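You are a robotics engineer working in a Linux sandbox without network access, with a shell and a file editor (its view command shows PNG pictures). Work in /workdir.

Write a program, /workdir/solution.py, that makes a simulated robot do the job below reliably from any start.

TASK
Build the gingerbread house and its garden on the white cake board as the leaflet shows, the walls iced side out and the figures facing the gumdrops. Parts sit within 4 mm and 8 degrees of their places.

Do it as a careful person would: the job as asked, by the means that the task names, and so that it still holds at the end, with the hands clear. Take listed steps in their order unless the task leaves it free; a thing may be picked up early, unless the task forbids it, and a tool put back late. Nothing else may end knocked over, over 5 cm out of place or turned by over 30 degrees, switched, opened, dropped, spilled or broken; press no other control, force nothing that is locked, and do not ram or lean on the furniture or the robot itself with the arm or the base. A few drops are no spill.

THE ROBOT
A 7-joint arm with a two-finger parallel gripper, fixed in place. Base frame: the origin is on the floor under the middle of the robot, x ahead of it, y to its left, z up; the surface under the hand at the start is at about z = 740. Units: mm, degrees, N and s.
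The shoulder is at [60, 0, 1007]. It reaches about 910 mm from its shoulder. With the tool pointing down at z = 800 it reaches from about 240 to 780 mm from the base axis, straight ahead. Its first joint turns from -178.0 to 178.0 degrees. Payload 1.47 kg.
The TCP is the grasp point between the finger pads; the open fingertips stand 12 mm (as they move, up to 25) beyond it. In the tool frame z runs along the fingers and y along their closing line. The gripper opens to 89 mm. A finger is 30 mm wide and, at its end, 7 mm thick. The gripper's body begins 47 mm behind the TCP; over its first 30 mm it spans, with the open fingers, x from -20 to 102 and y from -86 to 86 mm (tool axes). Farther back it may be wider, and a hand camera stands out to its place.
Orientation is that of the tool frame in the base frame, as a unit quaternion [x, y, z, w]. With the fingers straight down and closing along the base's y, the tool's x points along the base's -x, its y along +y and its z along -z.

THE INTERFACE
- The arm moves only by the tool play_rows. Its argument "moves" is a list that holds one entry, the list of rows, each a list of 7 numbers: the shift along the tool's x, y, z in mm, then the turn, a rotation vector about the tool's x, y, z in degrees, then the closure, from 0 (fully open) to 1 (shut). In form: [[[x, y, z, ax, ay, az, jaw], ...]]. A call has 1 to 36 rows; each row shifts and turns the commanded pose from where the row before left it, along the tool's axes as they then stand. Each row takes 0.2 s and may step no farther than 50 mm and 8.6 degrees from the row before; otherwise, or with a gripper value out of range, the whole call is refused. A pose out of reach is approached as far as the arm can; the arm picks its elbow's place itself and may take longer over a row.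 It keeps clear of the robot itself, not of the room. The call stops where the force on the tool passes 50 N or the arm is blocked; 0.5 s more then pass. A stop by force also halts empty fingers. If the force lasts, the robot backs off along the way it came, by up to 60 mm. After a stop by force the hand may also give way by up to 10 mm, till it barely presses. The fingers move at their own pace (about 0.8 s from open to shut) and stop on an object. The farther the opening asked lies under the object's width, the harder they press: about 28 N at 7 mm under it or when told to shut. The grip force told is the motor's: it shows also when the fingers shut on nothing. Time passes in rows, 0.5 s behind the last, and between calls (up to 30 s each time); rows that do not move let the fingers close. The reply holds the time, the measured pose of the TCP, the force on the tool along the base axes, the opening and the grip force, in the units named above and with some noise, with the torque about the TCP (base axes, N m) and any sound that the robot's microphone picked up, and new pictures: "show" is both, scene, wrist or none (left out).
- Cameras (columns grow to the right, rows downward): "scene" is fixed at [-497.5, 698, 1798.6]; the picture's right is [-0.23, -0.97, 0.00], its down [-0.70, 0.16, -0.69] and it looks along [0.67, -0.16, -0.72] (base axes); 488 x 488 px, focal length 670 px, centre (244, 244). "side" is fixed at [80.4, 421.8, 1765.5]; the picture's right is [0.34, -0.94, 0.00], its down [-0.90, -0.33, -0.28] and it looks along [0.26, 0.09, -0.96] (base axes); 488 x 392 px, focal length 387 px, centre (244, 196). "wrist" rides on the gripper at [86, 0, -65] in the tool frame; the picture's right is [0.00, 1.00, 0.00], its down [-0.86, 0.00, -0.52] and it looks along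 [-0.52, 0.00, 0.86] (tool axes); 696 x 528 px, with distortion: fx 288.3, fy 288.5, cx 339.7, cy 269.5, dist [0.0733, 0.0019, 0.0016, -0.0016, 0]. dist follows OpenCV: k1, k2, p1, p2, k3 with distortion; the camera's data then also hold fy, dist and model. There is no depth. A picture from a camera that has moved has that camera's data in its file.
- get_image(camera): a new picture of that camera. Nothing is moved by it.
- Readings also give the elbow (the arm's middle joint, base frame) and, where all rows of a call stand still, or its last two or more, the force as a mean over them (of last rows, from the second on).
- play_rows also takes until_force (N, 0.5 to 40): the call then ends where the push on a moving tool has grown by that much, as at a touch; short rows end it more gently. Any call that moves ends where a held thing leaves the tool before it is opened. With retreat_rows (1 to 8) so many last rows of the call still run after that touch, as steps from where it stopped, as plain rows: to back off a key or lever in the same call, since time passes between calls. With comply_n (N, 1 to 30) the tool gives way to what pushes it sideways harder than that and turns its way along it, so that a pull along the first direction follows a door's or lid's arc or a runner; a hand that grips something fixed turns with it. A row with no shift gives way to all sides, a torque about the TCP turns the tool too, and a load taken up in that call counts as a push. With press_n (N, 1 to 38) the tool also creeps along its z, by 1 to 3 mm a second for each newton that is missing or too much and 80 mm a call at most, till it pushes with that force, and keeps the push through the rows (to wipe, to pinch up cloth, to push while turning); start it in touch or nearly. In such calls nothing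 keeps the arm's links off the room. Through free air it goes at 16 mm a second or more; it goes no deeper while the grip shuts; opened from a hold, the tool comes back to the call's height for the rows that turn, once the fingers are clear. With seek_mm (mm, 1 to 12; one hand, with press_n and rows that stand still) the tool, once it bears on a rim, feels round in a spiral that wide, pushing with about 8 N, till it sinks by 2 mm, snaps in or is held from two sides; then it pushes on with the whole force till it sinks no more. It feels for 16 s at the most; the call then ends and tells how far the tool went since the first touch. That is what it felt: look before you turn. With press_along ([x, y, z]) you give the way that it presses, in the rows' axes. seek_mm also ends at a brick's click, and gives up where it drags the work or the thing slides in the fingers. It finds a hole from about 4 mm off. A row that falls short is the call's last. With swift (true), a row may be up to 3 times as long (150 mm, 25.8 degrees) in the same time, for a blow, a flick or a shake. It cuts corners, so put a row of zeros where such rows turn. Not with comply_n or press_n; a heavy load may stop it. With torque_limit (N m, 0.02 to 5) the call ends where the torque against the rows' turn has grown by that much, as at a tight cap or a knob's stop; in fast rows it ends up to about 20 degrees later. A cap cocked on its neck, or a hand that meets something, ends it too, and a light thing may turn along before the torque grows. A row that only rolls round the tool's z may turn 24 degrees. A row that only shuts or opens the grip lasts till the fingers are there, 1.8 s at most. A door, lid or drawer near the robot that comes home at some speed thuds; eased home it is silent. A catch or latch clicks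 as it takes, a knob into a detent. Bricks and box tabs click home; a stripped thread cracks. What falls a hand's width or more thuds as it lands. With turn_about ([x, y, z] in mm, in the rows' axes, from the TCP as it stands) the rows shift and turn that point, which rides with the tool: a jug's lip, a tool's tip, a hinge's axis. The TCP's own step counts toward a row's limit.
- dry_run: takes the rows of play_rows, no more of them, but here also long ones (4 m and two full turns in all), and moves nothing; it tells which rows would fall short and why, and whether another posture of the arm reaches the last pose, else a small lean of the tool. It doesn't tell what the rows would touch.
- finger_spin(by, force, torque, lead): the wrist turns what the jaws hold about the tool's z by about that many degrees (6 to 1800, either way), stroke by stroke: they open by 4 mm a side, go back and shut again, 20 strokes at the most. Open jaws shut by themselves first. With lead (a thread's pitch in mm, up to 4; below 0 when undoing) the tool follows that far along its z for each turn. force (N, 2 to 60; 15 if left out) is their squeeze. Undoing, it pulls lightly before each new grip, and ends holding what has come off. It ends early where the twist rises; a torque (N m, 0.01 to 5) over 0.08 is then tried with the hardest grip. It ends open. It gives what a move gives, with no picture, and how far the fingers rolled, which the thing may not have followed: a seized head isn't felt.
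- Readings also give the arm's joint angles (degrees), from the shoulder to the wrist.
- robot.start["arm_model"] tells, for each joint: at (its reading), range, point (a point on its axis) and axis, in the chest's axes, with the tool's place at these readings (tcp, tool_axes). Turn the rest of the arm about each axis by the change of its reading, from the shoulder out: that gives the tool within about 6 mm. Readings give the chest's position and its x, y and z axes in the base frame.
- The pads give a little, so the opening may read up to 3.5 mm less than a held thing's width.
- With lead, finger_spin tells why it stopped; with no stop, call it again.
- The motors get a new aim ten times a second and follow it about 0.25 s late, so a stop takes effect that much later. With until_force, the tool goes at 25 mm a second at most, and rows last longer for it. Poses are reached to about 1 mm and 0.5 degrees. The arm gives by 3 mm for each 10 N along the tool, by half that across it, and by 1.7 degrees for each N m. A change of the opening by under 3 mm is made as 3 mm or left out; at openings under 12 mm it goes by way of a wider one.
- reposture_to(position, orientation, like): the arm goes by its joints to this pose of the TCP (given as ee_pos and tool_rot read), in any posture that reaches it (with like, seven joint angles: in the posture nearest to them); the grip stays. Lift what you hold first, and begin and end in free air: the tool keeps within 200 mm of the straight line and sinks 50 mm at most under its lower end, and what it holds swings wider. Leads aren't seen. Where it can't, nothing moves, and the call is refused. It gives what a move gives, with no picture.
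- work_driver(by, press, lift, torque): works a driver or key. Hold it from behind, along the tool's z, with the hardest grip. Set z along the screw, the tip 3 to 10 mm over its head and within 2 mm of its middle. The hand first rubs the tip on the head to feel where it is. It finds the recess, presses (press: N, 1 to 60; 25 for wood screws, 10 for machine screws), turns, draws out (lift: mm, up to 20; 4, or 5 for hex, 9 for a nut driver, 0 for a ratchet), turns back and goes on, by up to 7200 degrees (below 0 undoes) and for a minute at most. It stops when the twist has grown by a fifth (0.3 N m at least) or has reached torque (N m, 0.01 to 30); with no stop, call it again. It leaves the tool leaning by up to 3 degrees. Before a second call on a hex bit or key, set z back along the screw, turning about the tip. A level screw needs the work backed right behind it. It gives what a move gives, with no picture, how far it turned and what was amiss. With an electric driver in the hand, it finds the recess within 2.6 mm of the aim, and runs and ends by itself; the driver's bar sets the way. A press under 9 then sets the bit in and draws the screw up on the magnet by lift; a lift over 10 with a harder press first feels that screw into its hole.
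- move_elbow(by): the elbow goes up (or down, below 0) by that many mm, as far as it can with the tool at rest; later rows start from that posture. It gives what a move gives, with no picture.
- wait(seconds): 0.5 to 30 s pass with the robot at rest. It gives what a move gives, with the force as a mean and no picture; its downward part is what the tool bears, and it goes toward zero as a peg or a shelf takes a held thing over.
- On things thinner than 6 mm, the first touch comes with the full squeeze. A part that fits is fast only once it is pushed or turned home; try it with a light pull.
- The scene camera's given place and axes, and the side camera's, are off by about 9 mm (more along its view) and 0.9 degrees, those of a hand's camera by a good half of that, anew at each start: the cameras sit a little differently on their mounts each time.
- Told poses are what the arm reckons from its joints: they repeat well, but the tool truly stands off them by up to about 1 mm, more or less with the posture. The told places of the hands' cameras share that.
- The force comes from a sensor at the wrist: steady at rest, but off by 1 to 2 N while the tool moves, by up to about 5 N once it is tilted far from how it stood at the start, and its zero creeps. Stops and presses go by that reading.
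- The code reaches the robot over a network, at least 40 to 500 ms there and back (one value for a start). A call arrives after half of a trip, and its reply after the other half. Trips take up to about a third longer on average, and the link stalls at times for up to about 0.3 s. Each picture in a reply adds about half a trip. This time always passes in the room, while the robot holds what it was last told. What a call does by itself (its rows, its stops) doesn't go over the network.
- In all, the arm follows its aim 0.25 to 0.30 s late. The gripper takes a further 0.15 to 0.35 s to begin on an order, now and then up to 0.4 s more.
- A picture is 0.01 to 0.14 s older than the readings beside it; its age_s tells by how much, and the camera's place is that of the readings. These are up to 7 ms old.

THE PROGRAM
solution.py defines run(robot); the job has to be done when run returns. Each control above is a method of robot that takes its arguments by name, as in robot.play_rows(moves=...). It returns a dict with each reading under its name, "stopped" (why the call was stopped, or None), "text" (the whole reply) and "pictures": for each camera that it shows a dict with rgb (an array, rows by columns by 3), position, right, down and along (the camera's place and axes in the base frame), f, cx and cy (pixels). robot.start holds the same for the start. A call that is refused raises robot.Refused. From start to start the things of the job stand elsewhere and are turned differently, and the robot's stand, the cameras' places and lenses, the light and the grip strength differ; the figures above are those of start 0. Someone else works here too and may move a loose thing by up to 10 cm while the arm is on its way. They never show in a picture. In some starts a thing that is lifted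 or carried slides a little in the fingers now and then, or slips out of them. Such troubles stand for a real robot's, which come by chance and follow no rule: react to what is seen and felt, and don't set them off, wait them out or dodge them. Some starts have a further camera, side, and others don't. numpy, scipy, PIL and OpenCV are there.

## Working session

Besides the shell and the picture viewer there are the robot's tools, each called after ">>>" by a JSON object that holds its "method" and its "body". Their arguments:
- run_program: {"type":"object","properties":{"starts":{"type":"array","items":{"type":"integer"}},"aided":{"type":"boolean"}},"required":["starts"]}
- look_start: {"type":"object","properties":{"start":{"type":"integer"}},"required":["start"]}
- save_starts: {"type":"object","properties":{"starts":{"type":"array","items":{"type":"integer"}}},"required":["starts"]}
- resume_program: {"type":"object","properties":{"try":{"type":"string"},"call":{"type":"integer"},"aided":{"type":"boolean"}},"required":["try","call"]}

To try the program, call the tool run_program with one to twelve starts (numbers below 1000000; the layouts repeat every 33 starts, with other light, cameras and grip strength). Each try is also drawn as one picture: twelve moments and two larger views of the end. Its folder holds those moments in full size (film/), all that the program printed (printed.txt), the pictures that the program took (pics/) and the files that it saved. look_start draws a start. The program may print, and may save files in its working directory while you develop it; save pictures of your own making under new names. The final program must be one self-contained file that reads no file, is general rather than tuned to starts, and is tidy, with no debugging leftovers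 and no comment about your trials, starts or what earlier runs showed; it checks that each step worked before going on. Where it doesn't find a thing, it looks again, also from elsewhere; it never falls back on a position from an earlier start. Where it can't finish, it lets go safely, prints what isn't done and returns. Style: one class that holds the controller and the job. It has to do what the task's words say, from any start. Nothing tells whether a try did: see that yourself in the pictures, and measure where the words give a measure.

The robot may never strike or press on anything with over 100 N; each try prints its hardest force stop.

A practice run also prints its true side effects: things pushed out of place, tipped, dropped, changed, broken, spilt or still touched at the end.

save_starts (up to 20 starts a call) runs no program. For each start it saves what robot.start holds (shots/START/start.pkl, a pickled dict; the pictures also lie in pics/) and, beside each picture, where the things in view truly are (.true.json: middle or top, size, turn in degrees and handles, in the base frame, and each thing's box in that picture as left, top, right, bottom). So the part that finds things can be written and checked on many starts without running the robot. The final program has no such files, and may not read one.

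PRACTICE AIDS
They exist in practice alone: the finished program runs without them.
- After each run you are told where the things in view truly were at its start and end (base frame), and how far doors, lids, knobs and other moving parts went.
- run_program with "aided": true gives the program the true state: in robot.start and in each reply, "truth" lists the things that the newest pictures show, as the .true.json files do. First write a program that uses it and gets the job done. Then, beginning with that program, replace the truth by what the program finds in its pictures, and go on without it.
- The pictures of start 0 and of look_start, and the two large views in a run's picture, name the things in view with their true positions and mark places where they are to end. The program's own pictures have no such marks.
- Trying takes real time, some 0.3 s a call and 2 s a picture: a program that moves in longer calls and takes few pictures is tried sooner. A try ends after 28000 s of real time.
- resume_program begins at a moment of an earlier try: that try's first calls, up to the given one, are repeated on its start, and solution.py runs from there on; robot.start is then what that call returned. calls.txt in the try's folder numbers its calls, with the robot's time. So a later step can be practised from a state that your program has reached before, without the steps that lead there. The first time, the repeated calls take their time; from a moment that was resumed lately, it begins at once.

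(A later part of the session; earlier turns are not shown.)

```bash
cd /workdir && ls && wc -l src/*.py && cat src/c_job.py
```

```text
base.py
build.py
dev.py
ed.py
final_034.py
fit.py
he6.npy
inspect2.py
inspect_starts.py
lg.sh
mkresume.py
mont.py
pics
rep.py
runs
shots
show.py
solution.py
src
src_020
src_021
src_023
src_028
src_029
src_031
src_032
src_034
start0
t1.py
t10.py
t11.py
t12.py
t13.py
t14.py
t15.py
t16.py
t17.py
t18.py
t19.py
t2.py
t20.py
t21.py
t22.py
t23.py
t24.py
t25.py
t26.py
t27.py
t28.py
t29.py
t3.py
t30.py
t31.py
t32.py
t33.py
t34.py
t35.py
t36.py
t37.py
t38.py
t39.py
t4.py
t40.py
t41.py
t42.py
t43.py
t44.py
t45.py
t46.py
t47.py
t48.py
t49.py
t5.py
t50.py
t51.py
t52.py
t53.py
t54.py
t55.py
t56.py
t57.py
t58.py
t6.py
t7.py
t8.py
t9.py
v
   462 src/a_core.py
   469 src/b_ctl.py
   826 src/c_job.py
    14 src/x_drop.py
    61 src/x_grip.py
   488 src/x_joints.py
   474 src/x_shapes.py
    34 src/x_survey.py
    25 src/z_debug.py
  2853 total

    def relocate(self, stand):
        """Looks for the board, the rack or the tray around its last place."""
        views = []
        for attempt in range(4):
            views.append(self.look(stand.pose[:3, 3], 330, earlier=views))
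            if attempt:
                riders = [(part, inv(stand.pose) @ part.pose) for part in self.known() if part.on is stand]
                around = level(stand.pose)
                for part, _ in riders:
                    part.pose = None
                T, score = self.search(stand, views, around, 140, np.arange(-36, 37, 2), 4, (9, 9, 1.5, 0, 0, 5))
                for part, seat in riders:
                    self.put(part, stand.pose @ seat)
                self.log("relocate", stand.name, (inv(stand.pose) @ T)[:3, 3], score)  #D
                if score > 0.35:
                    self.put(stand, T)
                    self.put(stand, self.fit(stand, views, (3, 3, 1.5, 0, 0, 2))[0])
                    return views
        raise RuntimeError(f"the {stand.name} was not found again")

    def refresh(self, stand, views, limit=9.0):
        """Corrects the pose of a plate by up to `limit` from close views. False if it is not where it was."""
        T, score = self.fit(stand, views, (1.5, 1.5, 0.8, 0.05, 0.05, 0.4), level(stand.pose), reach=8)
        self.log("  refresh", stand.name, (inv(stand.pose) @ T)[:3, 3], spin(inv(stand.pose) @ T), score)  #D
        there = score > 0.5 and norm((T - stand.pose)[:3, 3]) < limit
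        if there:
            self.put(stand, level(T))
        return there

    def refit(self, thing, views, slack, start):
        """Fits a part that should be near this pose; a biscuit may also lean in its slot."""
        fits = [self.fit(thing, views, slack, start, 4 if thing.kind == "gumdrop" else 10)]
        if thing.kind == "biscuit" and fits[0][1] < 0.7:
            fits += [self.fit(thing, views, slack, start @ pose(rx=lean), 10) for lean in (-6, 6)]
        return max(fits, key=lambda result: result[1])

    @staticmethod
    def beside(plate, point):
        """How far the point lies outside the plate's rim."""
        return max(abs(carry(inv(plate.pose), point)[:2]) - plate.shape.corners[2, :2])

    # ------------------------------------------------------------ finding the loose parts

    def ground(self, origin, direction, height):
        """Where a ray comes down to this height above the plates, or above the table beside them."""
        point = origin + direction * (self.table + 16 + height - origin[2]) / direction[2]
        if any(self.beside(plate, point) < 0 for plate in (self.board, self.rack, self.tray)):
            return point
        return origin + direction * (self.table + height - origin[2]) / direction[2]

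    def spot(self, thing, views):
        """Places that look like this gumdrop, this slab's knob or this stick's stripes; the likeliest first."""
        marks = {"ginger": ("red", 15, 430), "candy": ("red", 6, 70)}
        paint, height, size = marks.get(thing.paint, (thing.paint, 10, 340))
        places = []
        for view in views:
            mask = sum(stencil(view, other.shape.solids, other.pose)
                       for other in self.known(thing) if other.kind != "base")
            for pixel, area, roundness in blobs(view, paint, cv2.dilate(mask, np.ones((5, 5)))):
                sight = rays(view, pixel)[0]
                if sight[2] < -0.3:
                    point = self.ground(view.pose[:3, 3], sight, height)
                    depth, lean = (point - view.pose[:3, 3]) @ view.pose[:3, 2], sight @ view.pose[:3, 2]
                    odd = abs(np.log(area * (depth / view.lens[0, 0]) ** 2 * lean / size))
                    if odd < 1.3:
                        places.append((point, roundness * np.exp(-odd ** 2) * sight[2] ** 2))
        ranked = []
        while places:
            best = max(places, key=lambda place: place[1])[0]
            ranked.append((sum(weight for point, weight in places if norm(point - best) < 28), best))
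            places = [place for place in places if norm(place[0] - best) >= 28]
        self.log("  spots", thing.name, [(round(w, 2), carry(inv(self.board.pose), p).round()) for w, p in sorted(ranked, key=lambda place: -place[0])[:4]])  #D
        return [point for _, point in sorted(ranked, key=lambda place: -place[0])]

    def fit_slab(self, thing, views, near):
        """Fits a slab whose knob is near this point. The icing tells which of its long edges is the upper one."""
        slack = (6, 6, 8, 12, 12, 6)
        T, score = max((self.search(thing, views, pose(*(knob - 15 * UP)), 20, range(0, 180, 4), 2, slack)
                        for knob in (near, triangulate(views, "red", near))), key=lambda result: result[1])

        def icing(T):
            total = 0.0
            for view in views:
                pixels = project(view, carry(T, SCALLOPS))
                seen = framed(view, pixels) & framed(view, pixels[::-1])
                total += np.sum(likeness(read(view, pixels[None])[0], "white")[seen])
            return total

        sunk = self.ground(T[:3, 3], -UP, 0)[2] - T[2, 3] > 5
        self.log("  slab", thing.name, T[:3, 3], bearing(T[:3, 0]), angle(T[:3, 2], UP), score, icing(T) - icing(T @ pose(rz=180)))  #D
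        return max(T, T @ pose(rz=180), key=icing), 0.0 if sunk else score

    def fit_gumdrop(self, thing, views, near):
        """Fits a gumdrop that stands, lies or is upside down near this point."""
        centre, slack = triangulate(views, thing.paint, near), HANDLING["gumdrop"].slack
        leans = [(0, 0), (180, 0), *itertools.product([90], range(0, 360, 45)),
                 *itertools.product([45, 135], range(0, 360, 90))]
        fits = [self.fit(thing, views, slack, pose(*centre, rz=side) @ pose(ry=lean), 8) for lean, side in leans]
        T, _ = max(fits, key=lambda result: result[1])
        self.log("  gumdrop", thing.name, carry(inv(self.board.pose), T[:3, 3]), "axis", self.board.pose[:3, :3].T @ T[:3, 2], _, "next", max([s for U, s in fits if angle(U[:3, 2], T[:3, 2]) > 25] + [0]))  #D
        return self.fit(thing, views, slack, T, 3)

    def fit_stick(self, thing, views, near):
        """Fits a stick that lies or stands near this point, on the table or on a plate, or is in a seat there."""
        seats = [stand.pose @ seat for stand, seat in self.seats(thing)]
        poses = [T for T in seats if norm(T[:2, 3] - near[:2]) < 60]
        for height in (self.table, self.table + 16):
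            lying = pose(*near[:2], height + 6, ry=90 * (thing.kind == "post"))
            poses += self.sweep(thing, views, lying, 80, range(0, 180, 4), 2)[:3]
            poses += self.sweep(thing, views, pose(*near[:2], height), 60, [0], 2) if thing.kind == "post" else []
        fits = [self.fit(thing, views, HANDLING[thing.kind].slack, T) for T in poses]
        self.log("  stick", [(carry(inv(self.board.pose) @ T, thing.shape.middle).round(), round(s, 2)) for T, s in sorted(fits, key=lambda r: -r[1])[:2]])  #D
        return max(fits, key=lambda result: result[1])

    def identify(self, thing, point):
        """Takes close looks at a place; if the slab, stick or gumdrop is there, notes its pose and gives the views."""
        fitter, distance = {"slab": (self.fit_slab, 170), "gumdrop": (self.fit_gumdrop, 120)}.get(
            thing.kind, (self.fit_stick, 160))
        views = []
        across = downward(bearing(point - self.shoulder) + np.clip(self.twist(self.aim), -75, 75))[:3, 1]
        across *= np.sign(across @ (self.aim[:3, 3] - point))
        for toward in (UP + 0.7 * across, UP - 0.7 * across, UP):
            views.append(self.look(point, distance, toward, earlier=views, thing=thing))
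            if len(views) > 1:
                T, score = fitter(thing, views, point)
                if score > 0.55:
                    thing.on = None
                    self.put(thing, T)
                    return views
        return None

    def map_loose_parts(self):
        """Notes roughly where the slabs and the gumdrops lie, so that the hand keeps off them."""
        views = [self.look(carry(self.tray.pose, (x, y, 0)), 300)
                 for x, y in ((-130, 60), (-90, -110), (110, -90), (110, 90))]
        self.refresh(self.tray, views)
        loose = [part for part in self.parts if part.kind in ("slab", "gumdrop") and not part.done]
        for part in loose:
            part.on = None
            self.put(part, None)
        for part in loose:
            if part.kind == "slab":
                fits = (self.fit_slab(part, views, point) for point in self.spot(part, views)[:4])
                self.put(part, next((T for T, score in fits if score > 0.5), None))
            else:
                self.put(part, next((pose(*point) for point in self.spot(part, views)), None))

    def find(self, thing):
        """Looks for a part that is not where it was thought to be."""
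        self.log("FIND", thing.name)  #D
        last = self.tray.pose[:3, 3] if thing.low is None else self.ground((thing.low + thing.high) / 2, -UP, 0)
        thing.on = None
        self.put(thing, None)
        if thing.kind == "biscuit":
            thing.on, seat = min(self.seats(thing), key=lambda pair: norm((pair[0].pose @ pair[1])[:3, 3] - last))
            self.put(thing, thing.on.pose @ seat)
            self.relocate(thing.on)
            return
        tried = []
        tour = ((-140, 60), (-140, -110), (60, -150), (160, -60), (160, 100), (0, 150),
                (-300, -130), (-300, 150), (-460, 0))
        for place in [last] + [carry(self.tray.pose, (x, y, 0)) for x, y in tour]:
            for point in self.spot(thing, [self.look(place, 260)])[:2]:
                if all(norm(point - other) > 20 for other in tried):
                    tried.append(point)
                    if self.identify(thing, point):
                        return
        raise RuntimeError("it was not found")

    # ------------------------------------------------------------ planning a move

    def grasps(self, thing):
        """(cost, tool pose in the thing's frame) of the ways to take hold of it."""
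        tip = fingertip(HANDLING[thing.kind].width)
        if thing.kind == "gumdrop":
            axis = thing.pose[:3, 2]
            sides = [bearing(plate.pose[:3, 0]) + side for plate, step in ((self.board, 15), (self.tray, 90))
                     for side in range(0, 360, step)]
            sides += [bearing(axis) + side for side in range(0, 360, 90)] if abs(axis[2]) < 0.98 else []
            for side, (pitch, roll, shift, depth) in itertools.product(sides, GUMDROP_HOLDS):
                T = at(thing.pose[:3, 3], downward(side, pitch, roll)) @ pose(shift, 0, depth - tip)
                grasp = inv(thing.pose) @ T
                yield abs(pitch) / 20 + abs(roll) / 2 + abs(shift) / 8 + (6 - depth) / 4 + 8 * abs(grasp[2, 1]), grasp
            return
        if thing.kind == "post" and abs(thing.pose[2, 2]) < 0.5:
            # The lower corners of the fingers take a lying post near one end, so that it can be stood up.
            for end, pitch, along in itertools.product((1, -1), (0, -40, -30, 35, 42, 50, 57), (21, 12)):
                corner = self.middle(thing) + end * along * thing.pose[:3, 2]
                corner[2] = max(corner[2] - 5, self.ground(corner, -UP, 1.3)[2])
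                lean = downward(bearing(-end * thing.pose[:3, 2]) + 180 * (pitch < 0), pitch)
                yield (21 - along) / 6, inv(thing.pose) @ at(corner, lean) @ pose(math.copysign(16, pitch), 0, -tip)
            return
        top = thing.shape.corners[:, 2].max()
        pinch, sides, pitches, shifts = {"biscuit": (top * 0.88 - 6, (0, 180), range(-50, 51, 5), (0,)),
                                         "post": (47, range(0, 360, 15), range(-30, 41, 10), (0,)),
                                         "ridge": (12, (0, 180), (0, -20, 20, -35, 35), (0, -9, 9, -18, 18)),
                                         "slab": (23.5, range(0, 360, 30), (0, -15, 15, -25, 25), (0,))}[thing.kind]
        for side, pitch, shift in itertools.product(sides, pitches, shifts):
            grasp = pose(shift, 0, pinch) @ downward(side, pitch) @ pose(z=15 - tip)
            if thing.kind in ("slab", "ridge"):
                grasp = grasp @ pose(x=-pitch / 4)
                corners = carry(grasp, [(-15, 0, tip), (15, 0, tip)])
                grasp = pose(z=pinch - 15 - corners[:, 2].min()) @ grasp
            yield abs(pitch) / (6 if thing.kind in ("slab", "ridge") else 12) + abs(shift) / 9, grasp

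    @staticmethod
    def turnings(grasp):
        """The ways to set down a gumdrop that is held so: cost, the hand's pitch, and the height of its middle.

        The first way puts it into its dimple. The others put it on the tray, where it falls on its base if it is
        nearly upright, and on its side otherwise."""
        across, lean = abs(grasp[2, 1]), np.degrees(np.arctan2(grasp[2, 0], -grasp[2, 2]))
        pitches = np.array([lean, lean, -30, -20, -10, 0, 20, 35, 45, 60])
        down = np.outer(np.cos(np.radians(pitches)), grasp[:3, 2]) - np.outer(np.sin(np.radians(pitches)), grasp[:3, 0])
        tilts = np.degrees(np.arccos(np.clip(-down[:, 2], -1, 1)))
        resting = np.append(6.5, (down[1:] @ GUMDROP.corners.T).max(1))
        heights = np.maximum(resting, 1.4 + (down @ carry(grasp, [(x, 0, 25) for x in (-16, 16)]).T).max(1))
        costs = np.where(tilts < 27, 15 + tilts / 5, np.where(abs(tilts - 92) < 32, 30 + abs(tilts - 90) / 10, 45))
        costs[0] = 0
        if across > 0.3:
            costs = np.append(np.inf, np.full(9, 36 if across > 0.95 else 44))
        drops = heights - resting
        allowed = (abs(pitches - 15) < 48) & (drops < [2.5] + [6] * 9)
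        return np.where(allowed, costs + drops / 2 + abs(pitches) / 30, np.inf), pitches, heights

    def seats(self, thing):
        """(stand, seat) of the thing's place on the board, and of the other empty seats that would take it."""
        others = [other for other in self.known(self.held) if other.shape is thing.shape]
        seats = [(getattr(self, stand), seat) for _, form, stand, seat, _ in STEPS if form is thing.shape and stand]
< truncated lines 330-651 >
...tion, so one stop is passed over."""
        if not any(self.bring(T, step=step, until_force=force, rest=0) for force in (1.5, 2.1)):
            raise RuntimeError("it caught on the way down")

    def press_home(self, target):
        """Lowers the held thing, which is in its slot or hole, to the bottom."""
        for force in (1.2, 1.8):
            if self.bring(target @ pose(z=-0.8), step=1.0, until_force=force, rest=0):
                break
            if (inv(target) @ self.held.pose)[2, 3] < 2:
                break
        self.log("  seated", (inv(target) @ self.held.pose)[:3, 3], self.reply["stopped"] and "STOP", self.reply["wrist_force"])  #D
        if (inv(target) @ self.held.pose)[2, 3] > 2.5:
            raise RuntimeError("it does not go home")

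    def square_up(self, target):
        """Stands the held post or biscuit on the flat beside its seat. That rights it and tells how far it has slid."""
        thing, stand = self.held, target.stand
        foot = thing.shape.corners[thing.shape.corners[:, 2] == 0]
        rims = carry(stand.pose, stand.shape.edges[:, 0])
        load = carry(self.hold, thing.shape.edges[::3, 0])

        def surcharge(T):
            corners, tool = carry(T, foot), pose(z=10) @ T @ inv(self.hold)
            flat = norm(corners[:, None] - rims, axis=2).min() > 10.5 and self.beside(stand, T[:3, 3]) < 0
            return self.strain(tool) if flat and self.clearance(tool, self.gap, load=load) > 7 else np.inf

        top = at((*target.pose[:2, 3], stand.pose[2, 3]), target.pose)
        _, T = cheapest([(np.hypot(x, y) / 20, top @ pose(x, y)) for x in range(-24, 25, 8) for y in range(-40, 41, 8)
                         if abs(y) > 12], surcharge)
        if T is not None:
            self.travel(pose(z=14) @ T @ inv(self.hold))
            if not self.bring(pose(z=-9) @ T, step=1.0, until_force=1.5, rest=0):
                self.log("  squared", (inv(T) @ thing.pose)[:3, 3], (inv(stand.pose) @ T)[:3, 3])  #D
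                self.hold = inv(self.tool) @ at((*thing.pose[:2, 3], T[2, 3]), thing.pose)
            self.move(pose(z=14) @ self.aim, step=4)

    def feel_in(self, T, point, depth, play, tries):
        """Lowers a point of the held thing by `depth` under the rim, which it meets at the pose T.

        The point has this much play along T's x and y. Where it meets the rim, the likeliest spot left is tried."""
        shifts = np.mgrid[-3:3.1:0.2, -3:3.1:0.2].reshape(2, -1).T
        odds = 1 / (1 + np.sum((shifts / (0.5 + self.held.misses)) ** 2, axis=1)) ** 2
        fits = np.exp(-np.sum(((shifts[:, None] - shifts) / play) ** 4, axis=2))
        axes, rim_height = level(T), carry(T, point)[2]
        touch = 0.9 + 0.35 * min(self.held.misses, 2)
        self.ease_down(pose(z=3) @ T, 2.5)
        for _ in range(tries):
            shift = shifts[np.argmax(fits @ odds - 1e-4 * norm(shifts, axis=1))]
            above = pose(*(axes[:3, :2] @ shift + 2.5 * UP)) @ T
            error = self.settle(above @ inv(self.hold), carry(self.hold, point), (*np.multiply(play, 0.4), 2), axes)
            free = self.move(pose(z=-2.5 - depth) @ self.aim, step=0.7, until_force=touch, rest=0)
            sunk = rim_height - carry(self.held.pose, point)[2]
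            self.log("  peck", shift, shift + error[:2], sunk, "free" if free else "STOP", self.reply["wrist_force"])  #D
            if free or sunk > 2.3:
                return pose(*(axes[:3, :2] @ (shift + error[:2])))
            odds *= 1 - 0.93 * np.exp(-np.sum(((shifts - shift - error[:2]) / play) ** 4, axis=1))
            self.move(pose(z=3) @ self.aim, step=3, rest=0)
        raise RuntimeError("it does not go in")

    def insert(self, target):
        """Sets the held post or biscuit into its hole or slot.

        A gable or a figure goes in by one corner, which then slides to the end of the slot."""
        thing = self.held
        if thing.kind == "post" or thing.shape is WALL:
            play, tries = ((0.55, 0.55), 9) if thing.kind == "post" else ((1.1, 0.8), 4)
            self.press_home(self.feel_in(target @ pose(z=10), (0, 0, 0), 4.5, play, tries) @ target)
            return
        half = thing.shape.corners[0, 0]
        tilt, depth = (4, 5.5) if thing.shape is GABLE else (10, 3.5)

        def cornered(end, along, height, tilt):
            return target @ pose(end * along, 0, height) @ about((end * half, 0, 0), pose(ry=end * tilt))

        end = (1, -1)[self.easiest(*(cornered(end, 0, 5, tilt) for end in (1, -1)))]
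        doubt = 2 + 2 * min(thing.misses, 2)
        target = self.feel_in(cornered(end, -1 - doubt, 10, tilt), (end * half, 0, 0), depth, (9, 0.8), 3) @ target
        way = [cornered(end, doubt, 10 - depth, tilt), cornered(end, doubt, 8.5 - depth, tilt / 2),
               cornered(end, doubt - 0.5, 3.5, 0)]
        steps = [T @ inv(self.hold) for T in way]
        self.play(self.path(steps, 1.5, 1.2), until_force=2.5)
        self.log("  slid in", not self.reply["stopped"], (inv(target) @ thing.pose)[:3, 3], self.reply["wrist_force"])  #D
        self.press_home(target)

    def lay(self, target, up, tolerance):
        """Lowers the held thing along `up` until it rests, or the fingers do."""
        above = pose(*(5 * up)) @ target
        self.bring(above, step=3, until_force=1.5, rest=0)
        self.settle(above @ inv(self.hold), self.hold[:3, 3], (tolerance, tolerance, 2), target)
        depth = 5.5 if self.held.kind == "gumdrop" else 7
        self.move(pose(*(-depth * up)) @ self.aim, step=0.8, until_force=0.9, rest=0)
        self.log("  laid", (inv(target) @ self.held.pose)[:3, 3], self.reply["stopped"] and "STOP", self.reply["wrist_force"])  #D

    def hover(self, stand, seat, offset):
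        """Holds the thing off its seat, and checks both the hold and the stand in a picture. Gives the seat's pose.

        The camera sees a held biscuit edge-on, so that hold is checked by touch alone."""
        for _ in range(3):
            view = self.view_from(stand.pose @ seat @ offset @ inv(self.hold))
            steady = self.held.kind == "biscuit" or self.check_hold(view)
            if not self.refresh(stand, [view], 1.5):
                self.relocate(stand)
            elif steady:
                break
        return stand.pose @ seat

    def deliver(self, thing):
        """Carries the held thing to its place, or to a stop on the way, and sets it down. Gives its pose and stand."""
        _, target = self.choose_target(thing, inv(self.hold))
        if target is None:
            raise RuntimeError("the hand can't get to its place")
        upright = thing.kind in ("biscuit", "post") and target.pose[2, 2] > 0.9
        if upright and thing.misses:
            self.square_up(target)
        stand = target.stand
        seat = inv(stand.pose) @ target.pose @ pose(y=2 * (thing.kind == "slab"))
        up = (stand.pose @ seat)[:3, 2] if thing.kind == "slab" else UP
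        self.log("  place", thing.name, stand.name, "side", wrap(side_of(target.pose @ inv(self.hold)) - bearing(self.board.pose[:3, 0])), "tilt", angle((target.pose @ inv(self.hold))[:3, 2], -UP), "room", self.clearance(target.pose @ inv(self.hold), 25), "lean", angle(target.pose[:3, 2], UP), target.pose[2, 3])  #D
        if thing.shape is WALL and stand is self.board:
            # A wall passes down between the gables askew, where it has more room.
            entries = [pose(-3.3 * end, 3, 14) @ about((45 * end, 0, 0), pose(rz=-22 * end)) for end in (1, -1)]
            entry = entries[self.easiest(*(target.pose @ entry for entry in entries))]
            T = self.hover(stand, seat, pose(z=104) @ entry)
            self.ease_down(T @ entry, 3.5)
            self.play(self.path([T @ pose(z=14) @ inv(self.hold)], 4, 4))
        else:
            T = self.hover(stand, seat, pose(*(22 * up @ target.pose[:3, :3])))
        if upright:
            self.insert(T)
        else:
            self.lay(T, up, 0.6 if stand is self.board or thing.kind == "ridge" else 3)
        return T, stand if upright or stand is self.board or thing.kind == "ridge" else None

    def place(self, thing):
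        """Puts the held thing down and checks it. A biscuit that leans in its own slot is only set straight."""
        if thing.on is self.board and thing.kind == "biscuit" and not thing.misses:
            T, stand = self.board.pose @ thing.goal, self.board
            self.press_home(T)
        else:
            self.lift()
            T, stand = self.deliver(thing)
        self.held, thing.misses = None, 0
        self.put(thing, T)
        self.set_gap(self.opening(thing, inv(self.hold)))
        self.move(self.backed_off(thing, self.aim), step=12, rest=2, show="wrist" if stand is self.board else "none")
        thing.on = stand
        if stand is self.board:
            self.put(thing, self.board.pose @ thing.goal)
            self.examine(thing, [self.latest()])

    # ------------------------------------------------------------ checking

    def verdict(self, thing, views):
        """Notes whether the views show the thing well within the allowance, and where it is."""
        goal, handling = self.board.pose @ thing.goal, HANDLING[thing.kind]
        free = np.sign(handling.slack)
        T, score = self.fit(thing, views, free * (1, 1, 1, 2, 2, 2), goal, 4)
        other = self.refit(thing, views, free * (4, 4, 4, 6, 6, 6), goal)
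        self.log("  tight", thing.name, (inv(goal) @ T)[:3, 3], spin(inv(goal) @ T), score, "loose", other[1])  #D
        if other[1] > score + 0.08:
            T, score = other
        off = inv(goal) @ T
        shift, turn = norm(carry(off, thing.shape.middle) - thing.shape.middle), norm(spin(off))
        self.log("  CHECK", thing.name, off[:3, 3], spin(off), score)  #D
        thing.done = score > handling.sure and shift < 3 and turn < 6.5
        self.put(thing, T if score > handling.sure else goal)

    def examine(self, thing, views):
        """Judges a part on the board by these views and a close one, and by another if it seems to be amiss."""
        middle = self.middle(thing)
        outward = middle - carry(self.board.pose, PEAK[:3, 3]) + unit(self.shoulder - middle)
        across = self.aim[:3, 1] * np.sign(self.aim[:3, 1] @ outward)
        for toward in (UP + across, UP + unit(outward * (1, 1, 0))):
            views = views + [self.look(middle, 115 + 0.6 * thing.shape.radius, toward, earlier=views, thing=thing)]
            self.refresh(self.board, views)
            self.verdict(thing, views)
            if thing.done:
                break

    def inspect(self):
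        """Looks the board over from two sides, to see that the parts on it still sit in their places."""
        self.log("== inspect")  #D
        centre, (right, back) = carry(self.board.pose, (0, 10, 20)), self.board.pose[:3, :2].T
        views = []
        for side in (-1, 1):
            views.append(self.look(centre, 240, UP + 0.7 * side * right - 0.4 * back, earlier=views))
        if not self.refresh(self.board, views):
            self.relocate(self.board)
        for part in self.parts:
            if part.done and sum(m.count for view in views if (m := self.match(part, part.pose, view, 2))) > 30:
                self.verdict(part, views)
                if not part.done:
                    self.examine(part, [])

    # ------------------------------------------------------------ the job

    def attempt(self, action, *arguments):
        """Does something that may fail. After a failure the hand draws up out of any tight spot."""
        try:
            action(*arguments)
            return True
        except (RuntimeError, ValueError, self.robot.Refused) as error:
            self.trouble = str(error)
            self.log("ERROR", error, [l for l in traceback.format_exc().split("\n") if ", in " in l][-3:])  #D
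        with contextlib.suppress(RuntimeError, self.robot.Refused):
            if self.held is not None or self.clearance(self.aim, self.gap) < 20:
                self.move(self.within_reach(pose(z=40) @ self.aim), step=10)
        return False

    def survey(self):
        """Maps the table afresh, from high up at first, and calibrates the hand camera."""
        self.floor, self.gap = self.table + 275, 30
        for stand in (self.board, self.rack, self.tray, self.leaflet, *self.parts):
            self.put(stand, None)
        views = self.find_stands([self.find_board()])
        self.floor = self.table + 60
        self.calibrate(views)
        self.map_loose_parts()

    def assemble(self, thing):
        """Brings a part to its place. That may take several holds, also of what is in the way, and several tries."""
        for _ in range(8):
            self.log("==", thing.name, _)  #D
            if self.held is None:
                self.attempt(self.pick, thing)
            held = self.held
            if held is not None and not self.attempt(self.place, held):
                held.misses += 1
            if thing.done:
                break

    def complete(self, stage):
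        """Does the parts of a stage in their order, and again those that the inspection finds amiss."""
        for _ in range(3):
            for part in stage:
                if not part.done:
                    self.assemble(part)
                if not part.done and (part.kind != "gumdrop" or self.held is not None):
                    return False
            self.attempt(self.inspect)
            if all(part.done for part in stage):
                return True
        return False

    def set_aside(self):
        """Sets the held thing down gently: in the middle of the tray if it can, else where the hand is."""
        thing, T = self.held, downward(bearing(self.tray.pose[:3, 3]))
        depth = -carry(T @ self.hold, thing.shape.corners)[:, 2].min()
        self.attempt(self.travel, at(carry(self.tray.pose, (0, 20, depth + 70)), T))
        if self.held is not None:
            self.move(pose(z=self.table - thing.low[2]) @ self.aim, step=3, until_force=1.5)
        self.held = None
        self.set_gap(self.gap + 20)

    def build(self):
        """The whole job: the walls, the roof, then the ridge and the garden. Ends with the hand clear."""
        if any(self.attempt(self.survey) for _ in range(3)):
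            all(self.complete(stage) for stage in (self.parts[:4], self.parts[4:6], self.parts[6:]))
        if self.held is not None:
            self.attempt(self.set_aside)
        self.attempt(self.route, self.overhead())
        left = [part.name for part in self.parts if not part.done]
        if left:
            print(f"Not done: {', '.join(left)}. Last trouble: {self.trouble}.")
        else:
            print("The house and its garden are built.")


def run(robot):
    try:  #D
        b = Builder(robot); return b.build()  #D
    finally:  #D
        b.dump()  #D
    Builder(robot).build()
```

```bash
cd /workdir && sed -n 208,535p src/c_job.py
```

```text
    def turnings(grasp):
        """The ways to set down a gumdrop that is held so: cost, the hand's pitch, and the height of its middle.

        The first way puts it into its dimple. The others put it on the tray, where it falls on its base if it is
        nearly upright, and on its side otherwise."""
        across, lean = abs(grasp[2, 1]), np.degrees(np.arctan2(grasp[2, 0], -grasp[2, 2]))
        pitches = np.array([lean, lean, -30, -20, -10, 0, 20, 35, 45, 60])
        down = np.outer(np.cos(np.radians(pitches)), grasp[:3, 2]) - np.outer(np.sin(np.radians(pitches)), grasp[:3, 0])
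        tilts = np.degrees(np.arccos(np.clip(-down[:, 2], -1, 1)))
        resting = np.append(6.5, (down[1:] @ GUMDROP.corners.T).max(1))
        heights = np.maximum(resting, 1.4 + (down @ carry(grasp, [(x, 0, 25) for x in (-16, 16)]).T).max(1))
        costs = np.where(tilts < 27, 15 + tilts / 5, np.where(abs(tilts - 92) < 32, 30 + abs(tilts - 90) / 10, 45))
        costs[0] = 0
        if across > 0.3:
            costs = np.append(np.inf, np.full(9, 36 if across > 0.95 else 44))
        drops = heights - resting
        allowed = (abs(pitches - 15) < 48) & (drops < [2.5] + [6] * 9)
        return np.where(allowed, costs + drops / 2 + abs(pitches) / 30, np.inf), pitches, heights

    def seats(self, thing):
        """(stand, seat) of the thing's place on the board, and of the other empty seats that would take it."""
        others = [other for other in self.known(self.held) if other.shape is thing.shape]
        seats = [(getattr(self, stand), seat) for _, form, stand, seat, _ in STEPS if form is thing.shape and stand]
        return [(self.board, thing.goal)] + [(stand, seat) for stand, seat in seats if all(
            norm(self.middle(other) - carry(stand.pose @ seat, thing.shape.middle)) > 10 for other in others)]

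    def free_spots(self, thing):
        """Two places on the tray where the thing can lie clear of the others, and is easy to take again."""
        spots = carry(self.tray.pose, [(x, y, 0) for x in (-60, -10, 40) for y in (-15, 25, 65)])
        others = [self.middle(other) for other in self.known(thing) if other.kind != "base"]
        return sorted(spots, key=lambda p: self.strain(at(p, downward(bearing(p), 0, 30))) * 8
                      + norm(p - self.tray.pose[:3, 3]) / 4 - min(80, norm(others - p, axis=1).min()))[:2]

    def targets(self, thing, grasp):
        """(cost, target) of the poses in which a thing that is held so may be let go.

        Those off the board are stops on the way, where the hand takes a new hold."""
        targets = []
        if thing.kind == "gumdrop":
            spots = self.free_spots(thing)
            ready = all(part.done for part in self.parts if part.kind != "gumdrop")
            dimple = [carry(self.board.pose, (*thing.goal[:2, 3], 0))] * ready
            for way, (cost, pitch, height) in enumerate(zip(*self.turnings(grasp))):
                places = [] if cost == np.inf else spots if way else dimple
                for (rank, spot), side in itertools.product(enumerate(places), range(0, 360, 15)):
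                    T = at(spot + height * UP, downward(bearing(self.board.pose[:3, 0]) + side, pitch) @ inv(grasp))
                    # On its side, it is best taken again if it lies across the arm and points away from the house.
                    axis = T[:3, 2]
                    awkward = 4 * abs(axis @ unit(spot - self.shoulder)) + 3 * (axis @ self.board.pose[:3, 0] < 0)
                    target = Record(pose=T, stand=self.tray if way else self.board)
                    targets.append((cost + rank / 2 + awkward * (cost >= 30), target))
        elif thing.kind == "post" and abs(grasp[2, 2]) < 0.25:
            for spot, side in itertools.product(self.free_spots(thing), range(0, 360, 15)):
                T = downward(side) @ inv(grasp)
                T = pose(*(spot + 6 * UP - carry(T, thing.shape.middle))) @ T
                targets.append((30 + 4 * abs(T[:3, 2] @ unit(spot - self.shoulder)), Record(pose=T, stand=self.tray)))
        else:
            turns = {"post": range(0, 360, 15), "ridge": (0, 180)}.get(thing.kind, (0,))
            over = END_FOR_END if thing.kind == "post" and grasp[2, 2] > 0 else np.eye(4)
            for (stand, seat), turn in itertools.product(self.seats(thing), turns):
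                T = stand.pose @ seat @ pose(rz=turn) @ over
                cost = 30 * (thing.misses > 1) if stand is self.board else 8 + norm(T[:2, 3] - self.shoulder[:2]) / 100
                targets.append((cost, Record(pose=T, stand=stand)))
        return targets

    @staticmethod
    def backed_off(thing, T, distance=55):
        """The tool pose T, this far back along the way that the fingers come in."""
        return pose(z=distance) @ T if thing.kind == "gumdrop" else T @ pose(z=-distance)

    def opening(self, thing, grasp):
        if thing.kind == "gumdrop":
            return np.ptp(thing.shape.corners @ grasp[:3, 1]) + 8
        return HANDLING[thing.kind].opening

    def effort(self, thing, T, gap, leeway=0.0):
        """The cost of having the open hand at T, on its way there and back; leeway gives up some of its margin."""
        cost = self.strain(T)
        for distance, needed in ((0, 1.0), (14, 1.0), (32, 2.0), (55, 7.0)):
            if cost < np.inf:
                room = self.clearance(self.backed_off(thing, T, distance), gap, (thing,)) + leeway
                cost += np.inf if room < needed else 3 / room
        if cost < np.inf:
            cost += self.strain(self.backed_off(thing, T)) / 2 + self.strain(pose(z=14) @ T) / 2
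        return cost

    def choose_target(self, thing, grasp):
        """(cost, target) of the best place to let go of a thing that is held so."""
        gap = self.opening(thing, grasp)
        return cheapest([(cost + norm(spin(inv(self.aim) @ target.pose @ grasp)) / 300 * (thing is self.held), target)
                         for cost, target in self.targets(thing, grasp)],
                        lambda target: self.effort(thing, target.pose @ grasp, gap), 1.5)

    def choose_grasp(self, thing, leeway=0.0):
        """The best way to take the thing, counting the work of putting it down; None if the hand can't get at it."""
        def surcharge(grasp):
            cost = self.effort(thing, thing.pose @ grasp, self.opening(thing, grasp), leeway)
            if cost == np.inf or thing.kind == "gumdrop":
                return cost
            key = tuple(np.round(inv(grasp)[:3, 2 if thing.kind == "post" else 0:], 1).ravel())
            if key not in placing:
                placing[key] = self.choose_target(thing, grasp)[0]
            return cost + placing[key]

        placing = {}
        options = [(cost + norm(spin(inv(self.aim) @ thing.pose @ grasp)) / 150
                    + (self.turnings(grasp)[0].min() if thing.kind == "gumdrop" else 0), grasp)
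                   for cost, grasp in self.grasps(thing)]
        cost, grasp = cheapest(options, surcharge, 1.5)
        if grasp is not None: self.log("  grasp", thing.name, cost, "side", wrap(side_of(thing.pose @ grasp) - bearing(self.board.pose[:3, 0])), "tilt", angle((thing.pose @ grasp)[:3, 2], -UP), "span", self.posture(thing.pose @ grasp).span, "room", self.clearance(thing.pose @ grasp, self.opening(thing, grasp), (thing,)), inv(grasp)[:3, 3], self.turnings(grasp)[0].min() if thing.kind == "gumdrop" else "")  #D
        return grasp

    def make_room(self, thing):
        """Frees a part that lies in a tight spot, or takes up a gumdrop that is in the way. False if it can't."""
        if self.tray_pulls < 2 and 0 < self.beside(self.tray, self.middle(thing)) < 30 and self.draw_tray(thing):
            return True
        if thing.kind == "gumdrop":
            return self.nudge(thing)
        distances = {norm(self.middle(other) - self.middle(thing)): other
                     for other in self.known() if other.kind == "gumdrop" and not other.done}
        if thing.paint != "candy" or min(distances, default=np.inf) > 60:
            return False
        self.pick(distances[min(distances)])
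        return True

    def plan_push(self, thing, heading, length):
        """The cost and the two ends of the best stroke that pushes a gumdrop so with the tips of the shut fingers."""
        way = pose(*self.ground(thing.pose[:3, 3], -UP, 2), rz=heading)
        strokes = []
        for sign, pitch, roll, aside in itertools.product((1, -1), (0, -15, 15), (0, 20, 35), (0, -5, 5, -10, 10)):
            T = downward(-90 * sign, pitch, roll * sign) @ pose(z=-fingertip(0))
            tips = carry(T, rectangle(0, 0, 30, 14, fingertip(0)))
            stroke = [way @ pose(x - tips[:, 0].max(), aside, -tips[:, 2].min()) @ T for x in (-14, length - 9.5)]
            cost = abs(pitch) / 10 + abs(roll - 20) / 15 + abs(aside) / 4 + sum(map(self.strain, stroke))
            strokes.append((cost, stroke))

        def surcharge(stroke):
            start, end = stroke
            room = min(self.clearance(pose(z=z) @ start, 0) for z in (0, 12, 30, 55))
            if room > 0.8:
                room = min(room, *(self.clearance(T, 0, (thing,)) for T in leg(start, end, 0, step=4)))
            return 3 / room if room > 0.8 else np.inf

        return cheapest(strokes, surcharge)

    def nudge(self, thing):
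        """Pushes a gumdrop a little way, to where the hand can take it."""
        here = thing.pose
        hulls = [faces for other in self.known(thing) for faces in other.hulls]
        options = []
        for heading, length in itertools.product(range(0, 360, 15), (22, 40, 55)):
            track = np.insert(here[:3, 3] + np.outer(np.linspace(8, length, 5), pose(rz=heading)[:3, 0]), 3, 1, axis=1)
            room = np.min([(track @ faces.T).max(axis=1) for faces in hulls], axis=0)
            if room.min() > 7:
                cost, stroke = self.plan_push(thing, heading, length)
                options.append((cost + length / 10 - min(30, room[-1]) / 3, (stroke, at(track[-1, :3], here))))

        def surcharge(option):
            # It may not get all the way, so the hand should be able to take it a little short of there as well.
            for share, cost in ((1, np.inf), (0.75, 5)):
                self.put(thing, here + share * (option[1] - here))
                if self.choose_grasp(thing) is None:
                    return cost
            return 0

        _, best = cheapest(options, surcharge)
        self.put(thing, here)
        if best is None:
            return False
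        (start, end), there = best
        self.log("  NUDGE", (end - start)[:3, 3] @ self.board.pose[:3, :3], carry(inv(start), here[:3, 3]), angle(start[:3, 2], -UP), self.strain(start), self.clearance(start, 0))  #D
        self.gap = 0
        self.travel(self.backed_off(thing, start))
        if self.move(start, step=3.5, until_force=1.5) and self.move(end, step=2.5, until_force=4):
            self.put(thing, there)
        self.log("  nudged", (self.tool - start)[:3, 3], self.reply["stopped"])  #D
        self.move(self.backed_off(thing, self.aim), step=12)
        return True

    def draw_tray(self, thing):
        """Draws the tray a little away from the thing, by one of its blocks."""
        holds = [self.tray.pose @ pose(x, -71, 2.5) @ downward(side) @ pose(z=-fingertip(10))
                 for x in (0, -80) for side in (90, 270)]
        _, T = cheapest([(0, T) for T in holds], lambda T: self.effort(self.tray, T, 26))
        if T is None:
            return False
        x, y = carry(inv(self.tray.pose), self.middle(thing))[:2] / self.tray.shape.corners[2, :2]
        toward = self.tray.pose[:3, 0] * np.sign(x) if abs(x) > abs(y) else self.tray.pose[:3, 1] * np.sign(y)
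        pull = pose(*(-20 * toward))
        self.log("  PULL", pull[:3, 3])  #D
        self.gap = 26
        self.travel(self.backed_off(self.tray, T))
        self.tray_pulls += 1
        if self.move(T, step=4, until_force=2.5):
            self.set_gap(6.5)
            self.move(pull @ T, step=2.5, until_force=15)
            self.log("  pulled", (self.tool - T)[:3, 3], self.reply["grip_force"], self.reply["wrist_force"])  #D
            self.put(self.tray, pose(*(self.tool - T)[:2, 3]) @ self.tray.pose)
            self.set_gap(26)
        self.move(self.backed_off(self.tray, self.aim), step=15)
        self.map_loose_parts()
        return True

    # ------------------------------------------------------------ picking

    def settle(self, T, point, tolerance, axes=np.eye(4)):
        """Goes to the tool pose T, with a point of the tool frame within the tolerances along the axes.

        The motors go by coarse steps, so the hand rocks a little about the point until they happen to suit."""
        for k in range(8):
            self.move(T @ about(point, pose(rx=0.5 * np.sin(2.4 * k), ry=0.5 * np.cos(2.4 * k) * bool(k))))
            error = (carry(self.tool, point) - carry(T, point)) @ axes[:3, :3]
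            if norm(error / tolerance) < 1 + k / 8:
                break
        return error

    def measure(self, thing):
        """Looks at the thing from the side and from where the hand will go in. Gives the grasp, or None."""
        if thing.kind == "gumdrop":
            self.gap = HANDLING["gumdrop"].opening
            views = self.identify(thing, thing.pose[:3, 3])
            if views is None:
                return self.find(thing)
            for plate in (self.board, self.tray):
                if self.beside(plate, thing.pose[:3, 3]) < 50 and not self.refresh(plate, views):
                    self.relocate(plate)
        grasp = self.choose_grasp(thing)
        if grasp is None:
            if self.make_room(thing):
                return None
            grasp = self.choose_grasp(thing, leeway=2.5)
        if grasp is None:
            self.trouble = "the hand can't get at it"
            return self.find(thing)
        self.gap = self.opening(thing, grasp)
        if thing.kind != "gumdrop":
            above, middle = self.backed_off(thing, thing.pose @ grasp), self.middle(thing)
            across = above[:3, 1] * math.copysign(1, above[:3, 1] @ (self.shoulder - middle))
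            views = [self.look(middle, 115 + 0.6 * thing.shape.radius, UP + across, above, thing=thing)]
            if thing.on is not None and not self.refresh(thing.on, views):
                self.relocate(thing.on)
                return None
        views.append(self.view_from(self.backed_off(thing, thing.pose @ grasp)))
        handling = HANDLING[thing.kind]
        T, score = self.refit(thing, views, handling.slack, thing.pose)
        last = thing.paint != "candy" and self.match(thing, T, views[-1], 2)
        self.log("  measure", thing.name, T[:3, 3], (inv(thing.pose) @ T)[:3, 3], spin(inv(thing.pose) @ T), score, last and (last.hits / last.count, last.count))  #D
        if score < handling.sure or (last and last.hits < 0.6 * handling.sure * last.count - 3):
            return self.find(thing)
        if thing.kind == "slab" and is_red(views[-1], carry(T, circle(0, 0, 5, 22))).mean() < 0.5:
            return self.find(thing)
        if thing.kind == "gumdrop":
            grasp = inv(T) @ pose(*(T - thing.pose)[:3, 3]) @ thing.pose @ grasp
        self.put(thing, T)
        return grasp

    def grip(self, thing, askew):
        """Closes softly on the thing, which is wider if it lies askew.

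        The grip force scatters, so a weak hold is let go and tried again."""
        handling, opening = HANDLING[thing.kind], self.gap
        squeeze = handling.squeeze + askew * min(4, opening - handling.opening)
        for attempt in range(8):
            self.set_gap(squeeze)
            force = self.reply["grip_force"]
            self.log("  grip", squeeze, self.reply["finger_gap"], force)  #D
            if force >= handling.firm * (1 if attempt < 4 else 0.7):
                return True
            if force < 0.4 and attempt >= 2:
                break
            self.set_gap(min(opening, handling.width + 12))
            if thing.kind != "biscuit":
                squeeze = max(squeeze - (2 if askew and force < 1.5 else 0.5), handling.squeeze - 1)
        self.set_gap(opening)
        return False

    def pick(self, thing):
        """Takes hold of the thing, if it is found where it should be."""
        if thing.pose is None:
            self.find(thing)
        grasp = self.measure(thing)
        if grasp is None:
            return
        T = thing.pose @ grasp
        if thing.kind == "biscuit":
            # Shutting the empty fingers zeroes their drift, which is more than a biscuit can bear.
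            self.set_gap(0)
            self.set_gap(self.opening(thing, grasp))
        self.move(self.backed_off(thing, T, 42), rest=0)
        self.move(T, step=3.5, until_force=2.5)
        self.log("  down", (inv(T) @ self.tool)[:3, 3], self.reply["stopped"], self.reply["wrist_force"])  #D
        short = norm((T - self.tool)[:3, 3])
        if self.reply["stopped"] and short < 3.5:
            T = self.backed_off(thing, T, short + 0.5)
        if short < 3.5:
            self.settle(T, (0, 0, 0), (1.2, 0.8, 0.6 if thing.kind == "ridge" else 1.2), T)
        askew = thing.kind == "gumdrop" and abs(grasp[2, 1]) >= 0.3
        if short >= 3.5 or not self.grip(thing, askew):
            self.trouble = "the fingers did not get hold of it"
            self.move(self.backed_off(thing, T), step=15)
            return self.find(thing)
        if thing.kind == "gumdrop" and not askew:
            grasp = swing(UP - grasp[2, 1] * grasp[:3, 1], UP) @ grasp
            off = inv(self.tool) @ T
        else:
            off = inv(self.tool) @ thing.pose @ grasp
        self.held, self.hold = thing, pose(off[0, 3], 0, off[2, 3], ry=spin(off)[1]) @ inv(grasp)
        if thing.kind == "post" and thing.on is None:
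            self.hold = self.hold @ END_FOR_END if grasp[2, 2] > 0 else self.hold
            thing.misses = 1

    def lift(self):
        self.held.on = None
        self.move(pose(z=14) @ self.aim, step=4, rest=0)
        self.log("  lifted", self.reply["grip_force"], self.reply["wrist_force"])  #D

    # ------------------------------------------------------------ placing

    def check_hold(self, view):
        """Compares the held thing with a picture, and notes how it has slid in the fingers."""
        thing = self.held
        pads = view.tool @ pose(z=12)
        still, expected = self.fit(thing, [view], (0.3, 0.3, 0.3, 0.25, 0.3, 0.25), reach=3, axes=pads)
        slack = (0.6 if thing.kind == "post" else 3, 0.3, 3, 0.3, 3, 0.3)
        slid, score = self.fit(thing, [view], slack, reach=14, axes=pads)
        D = inv(pads) @ slid @ inv(thing.pose) @ pads; E = inv(pads) @ still @ inv(thing.pose) @ pads  #D
        self.log("  hold", expected, E[:3, 3], spin(E), "loose", score, D[:3, 3], spin(D), self.reply["grip_force"])  #D
        steady = score < max(expected + 0.15, 0.4)
```

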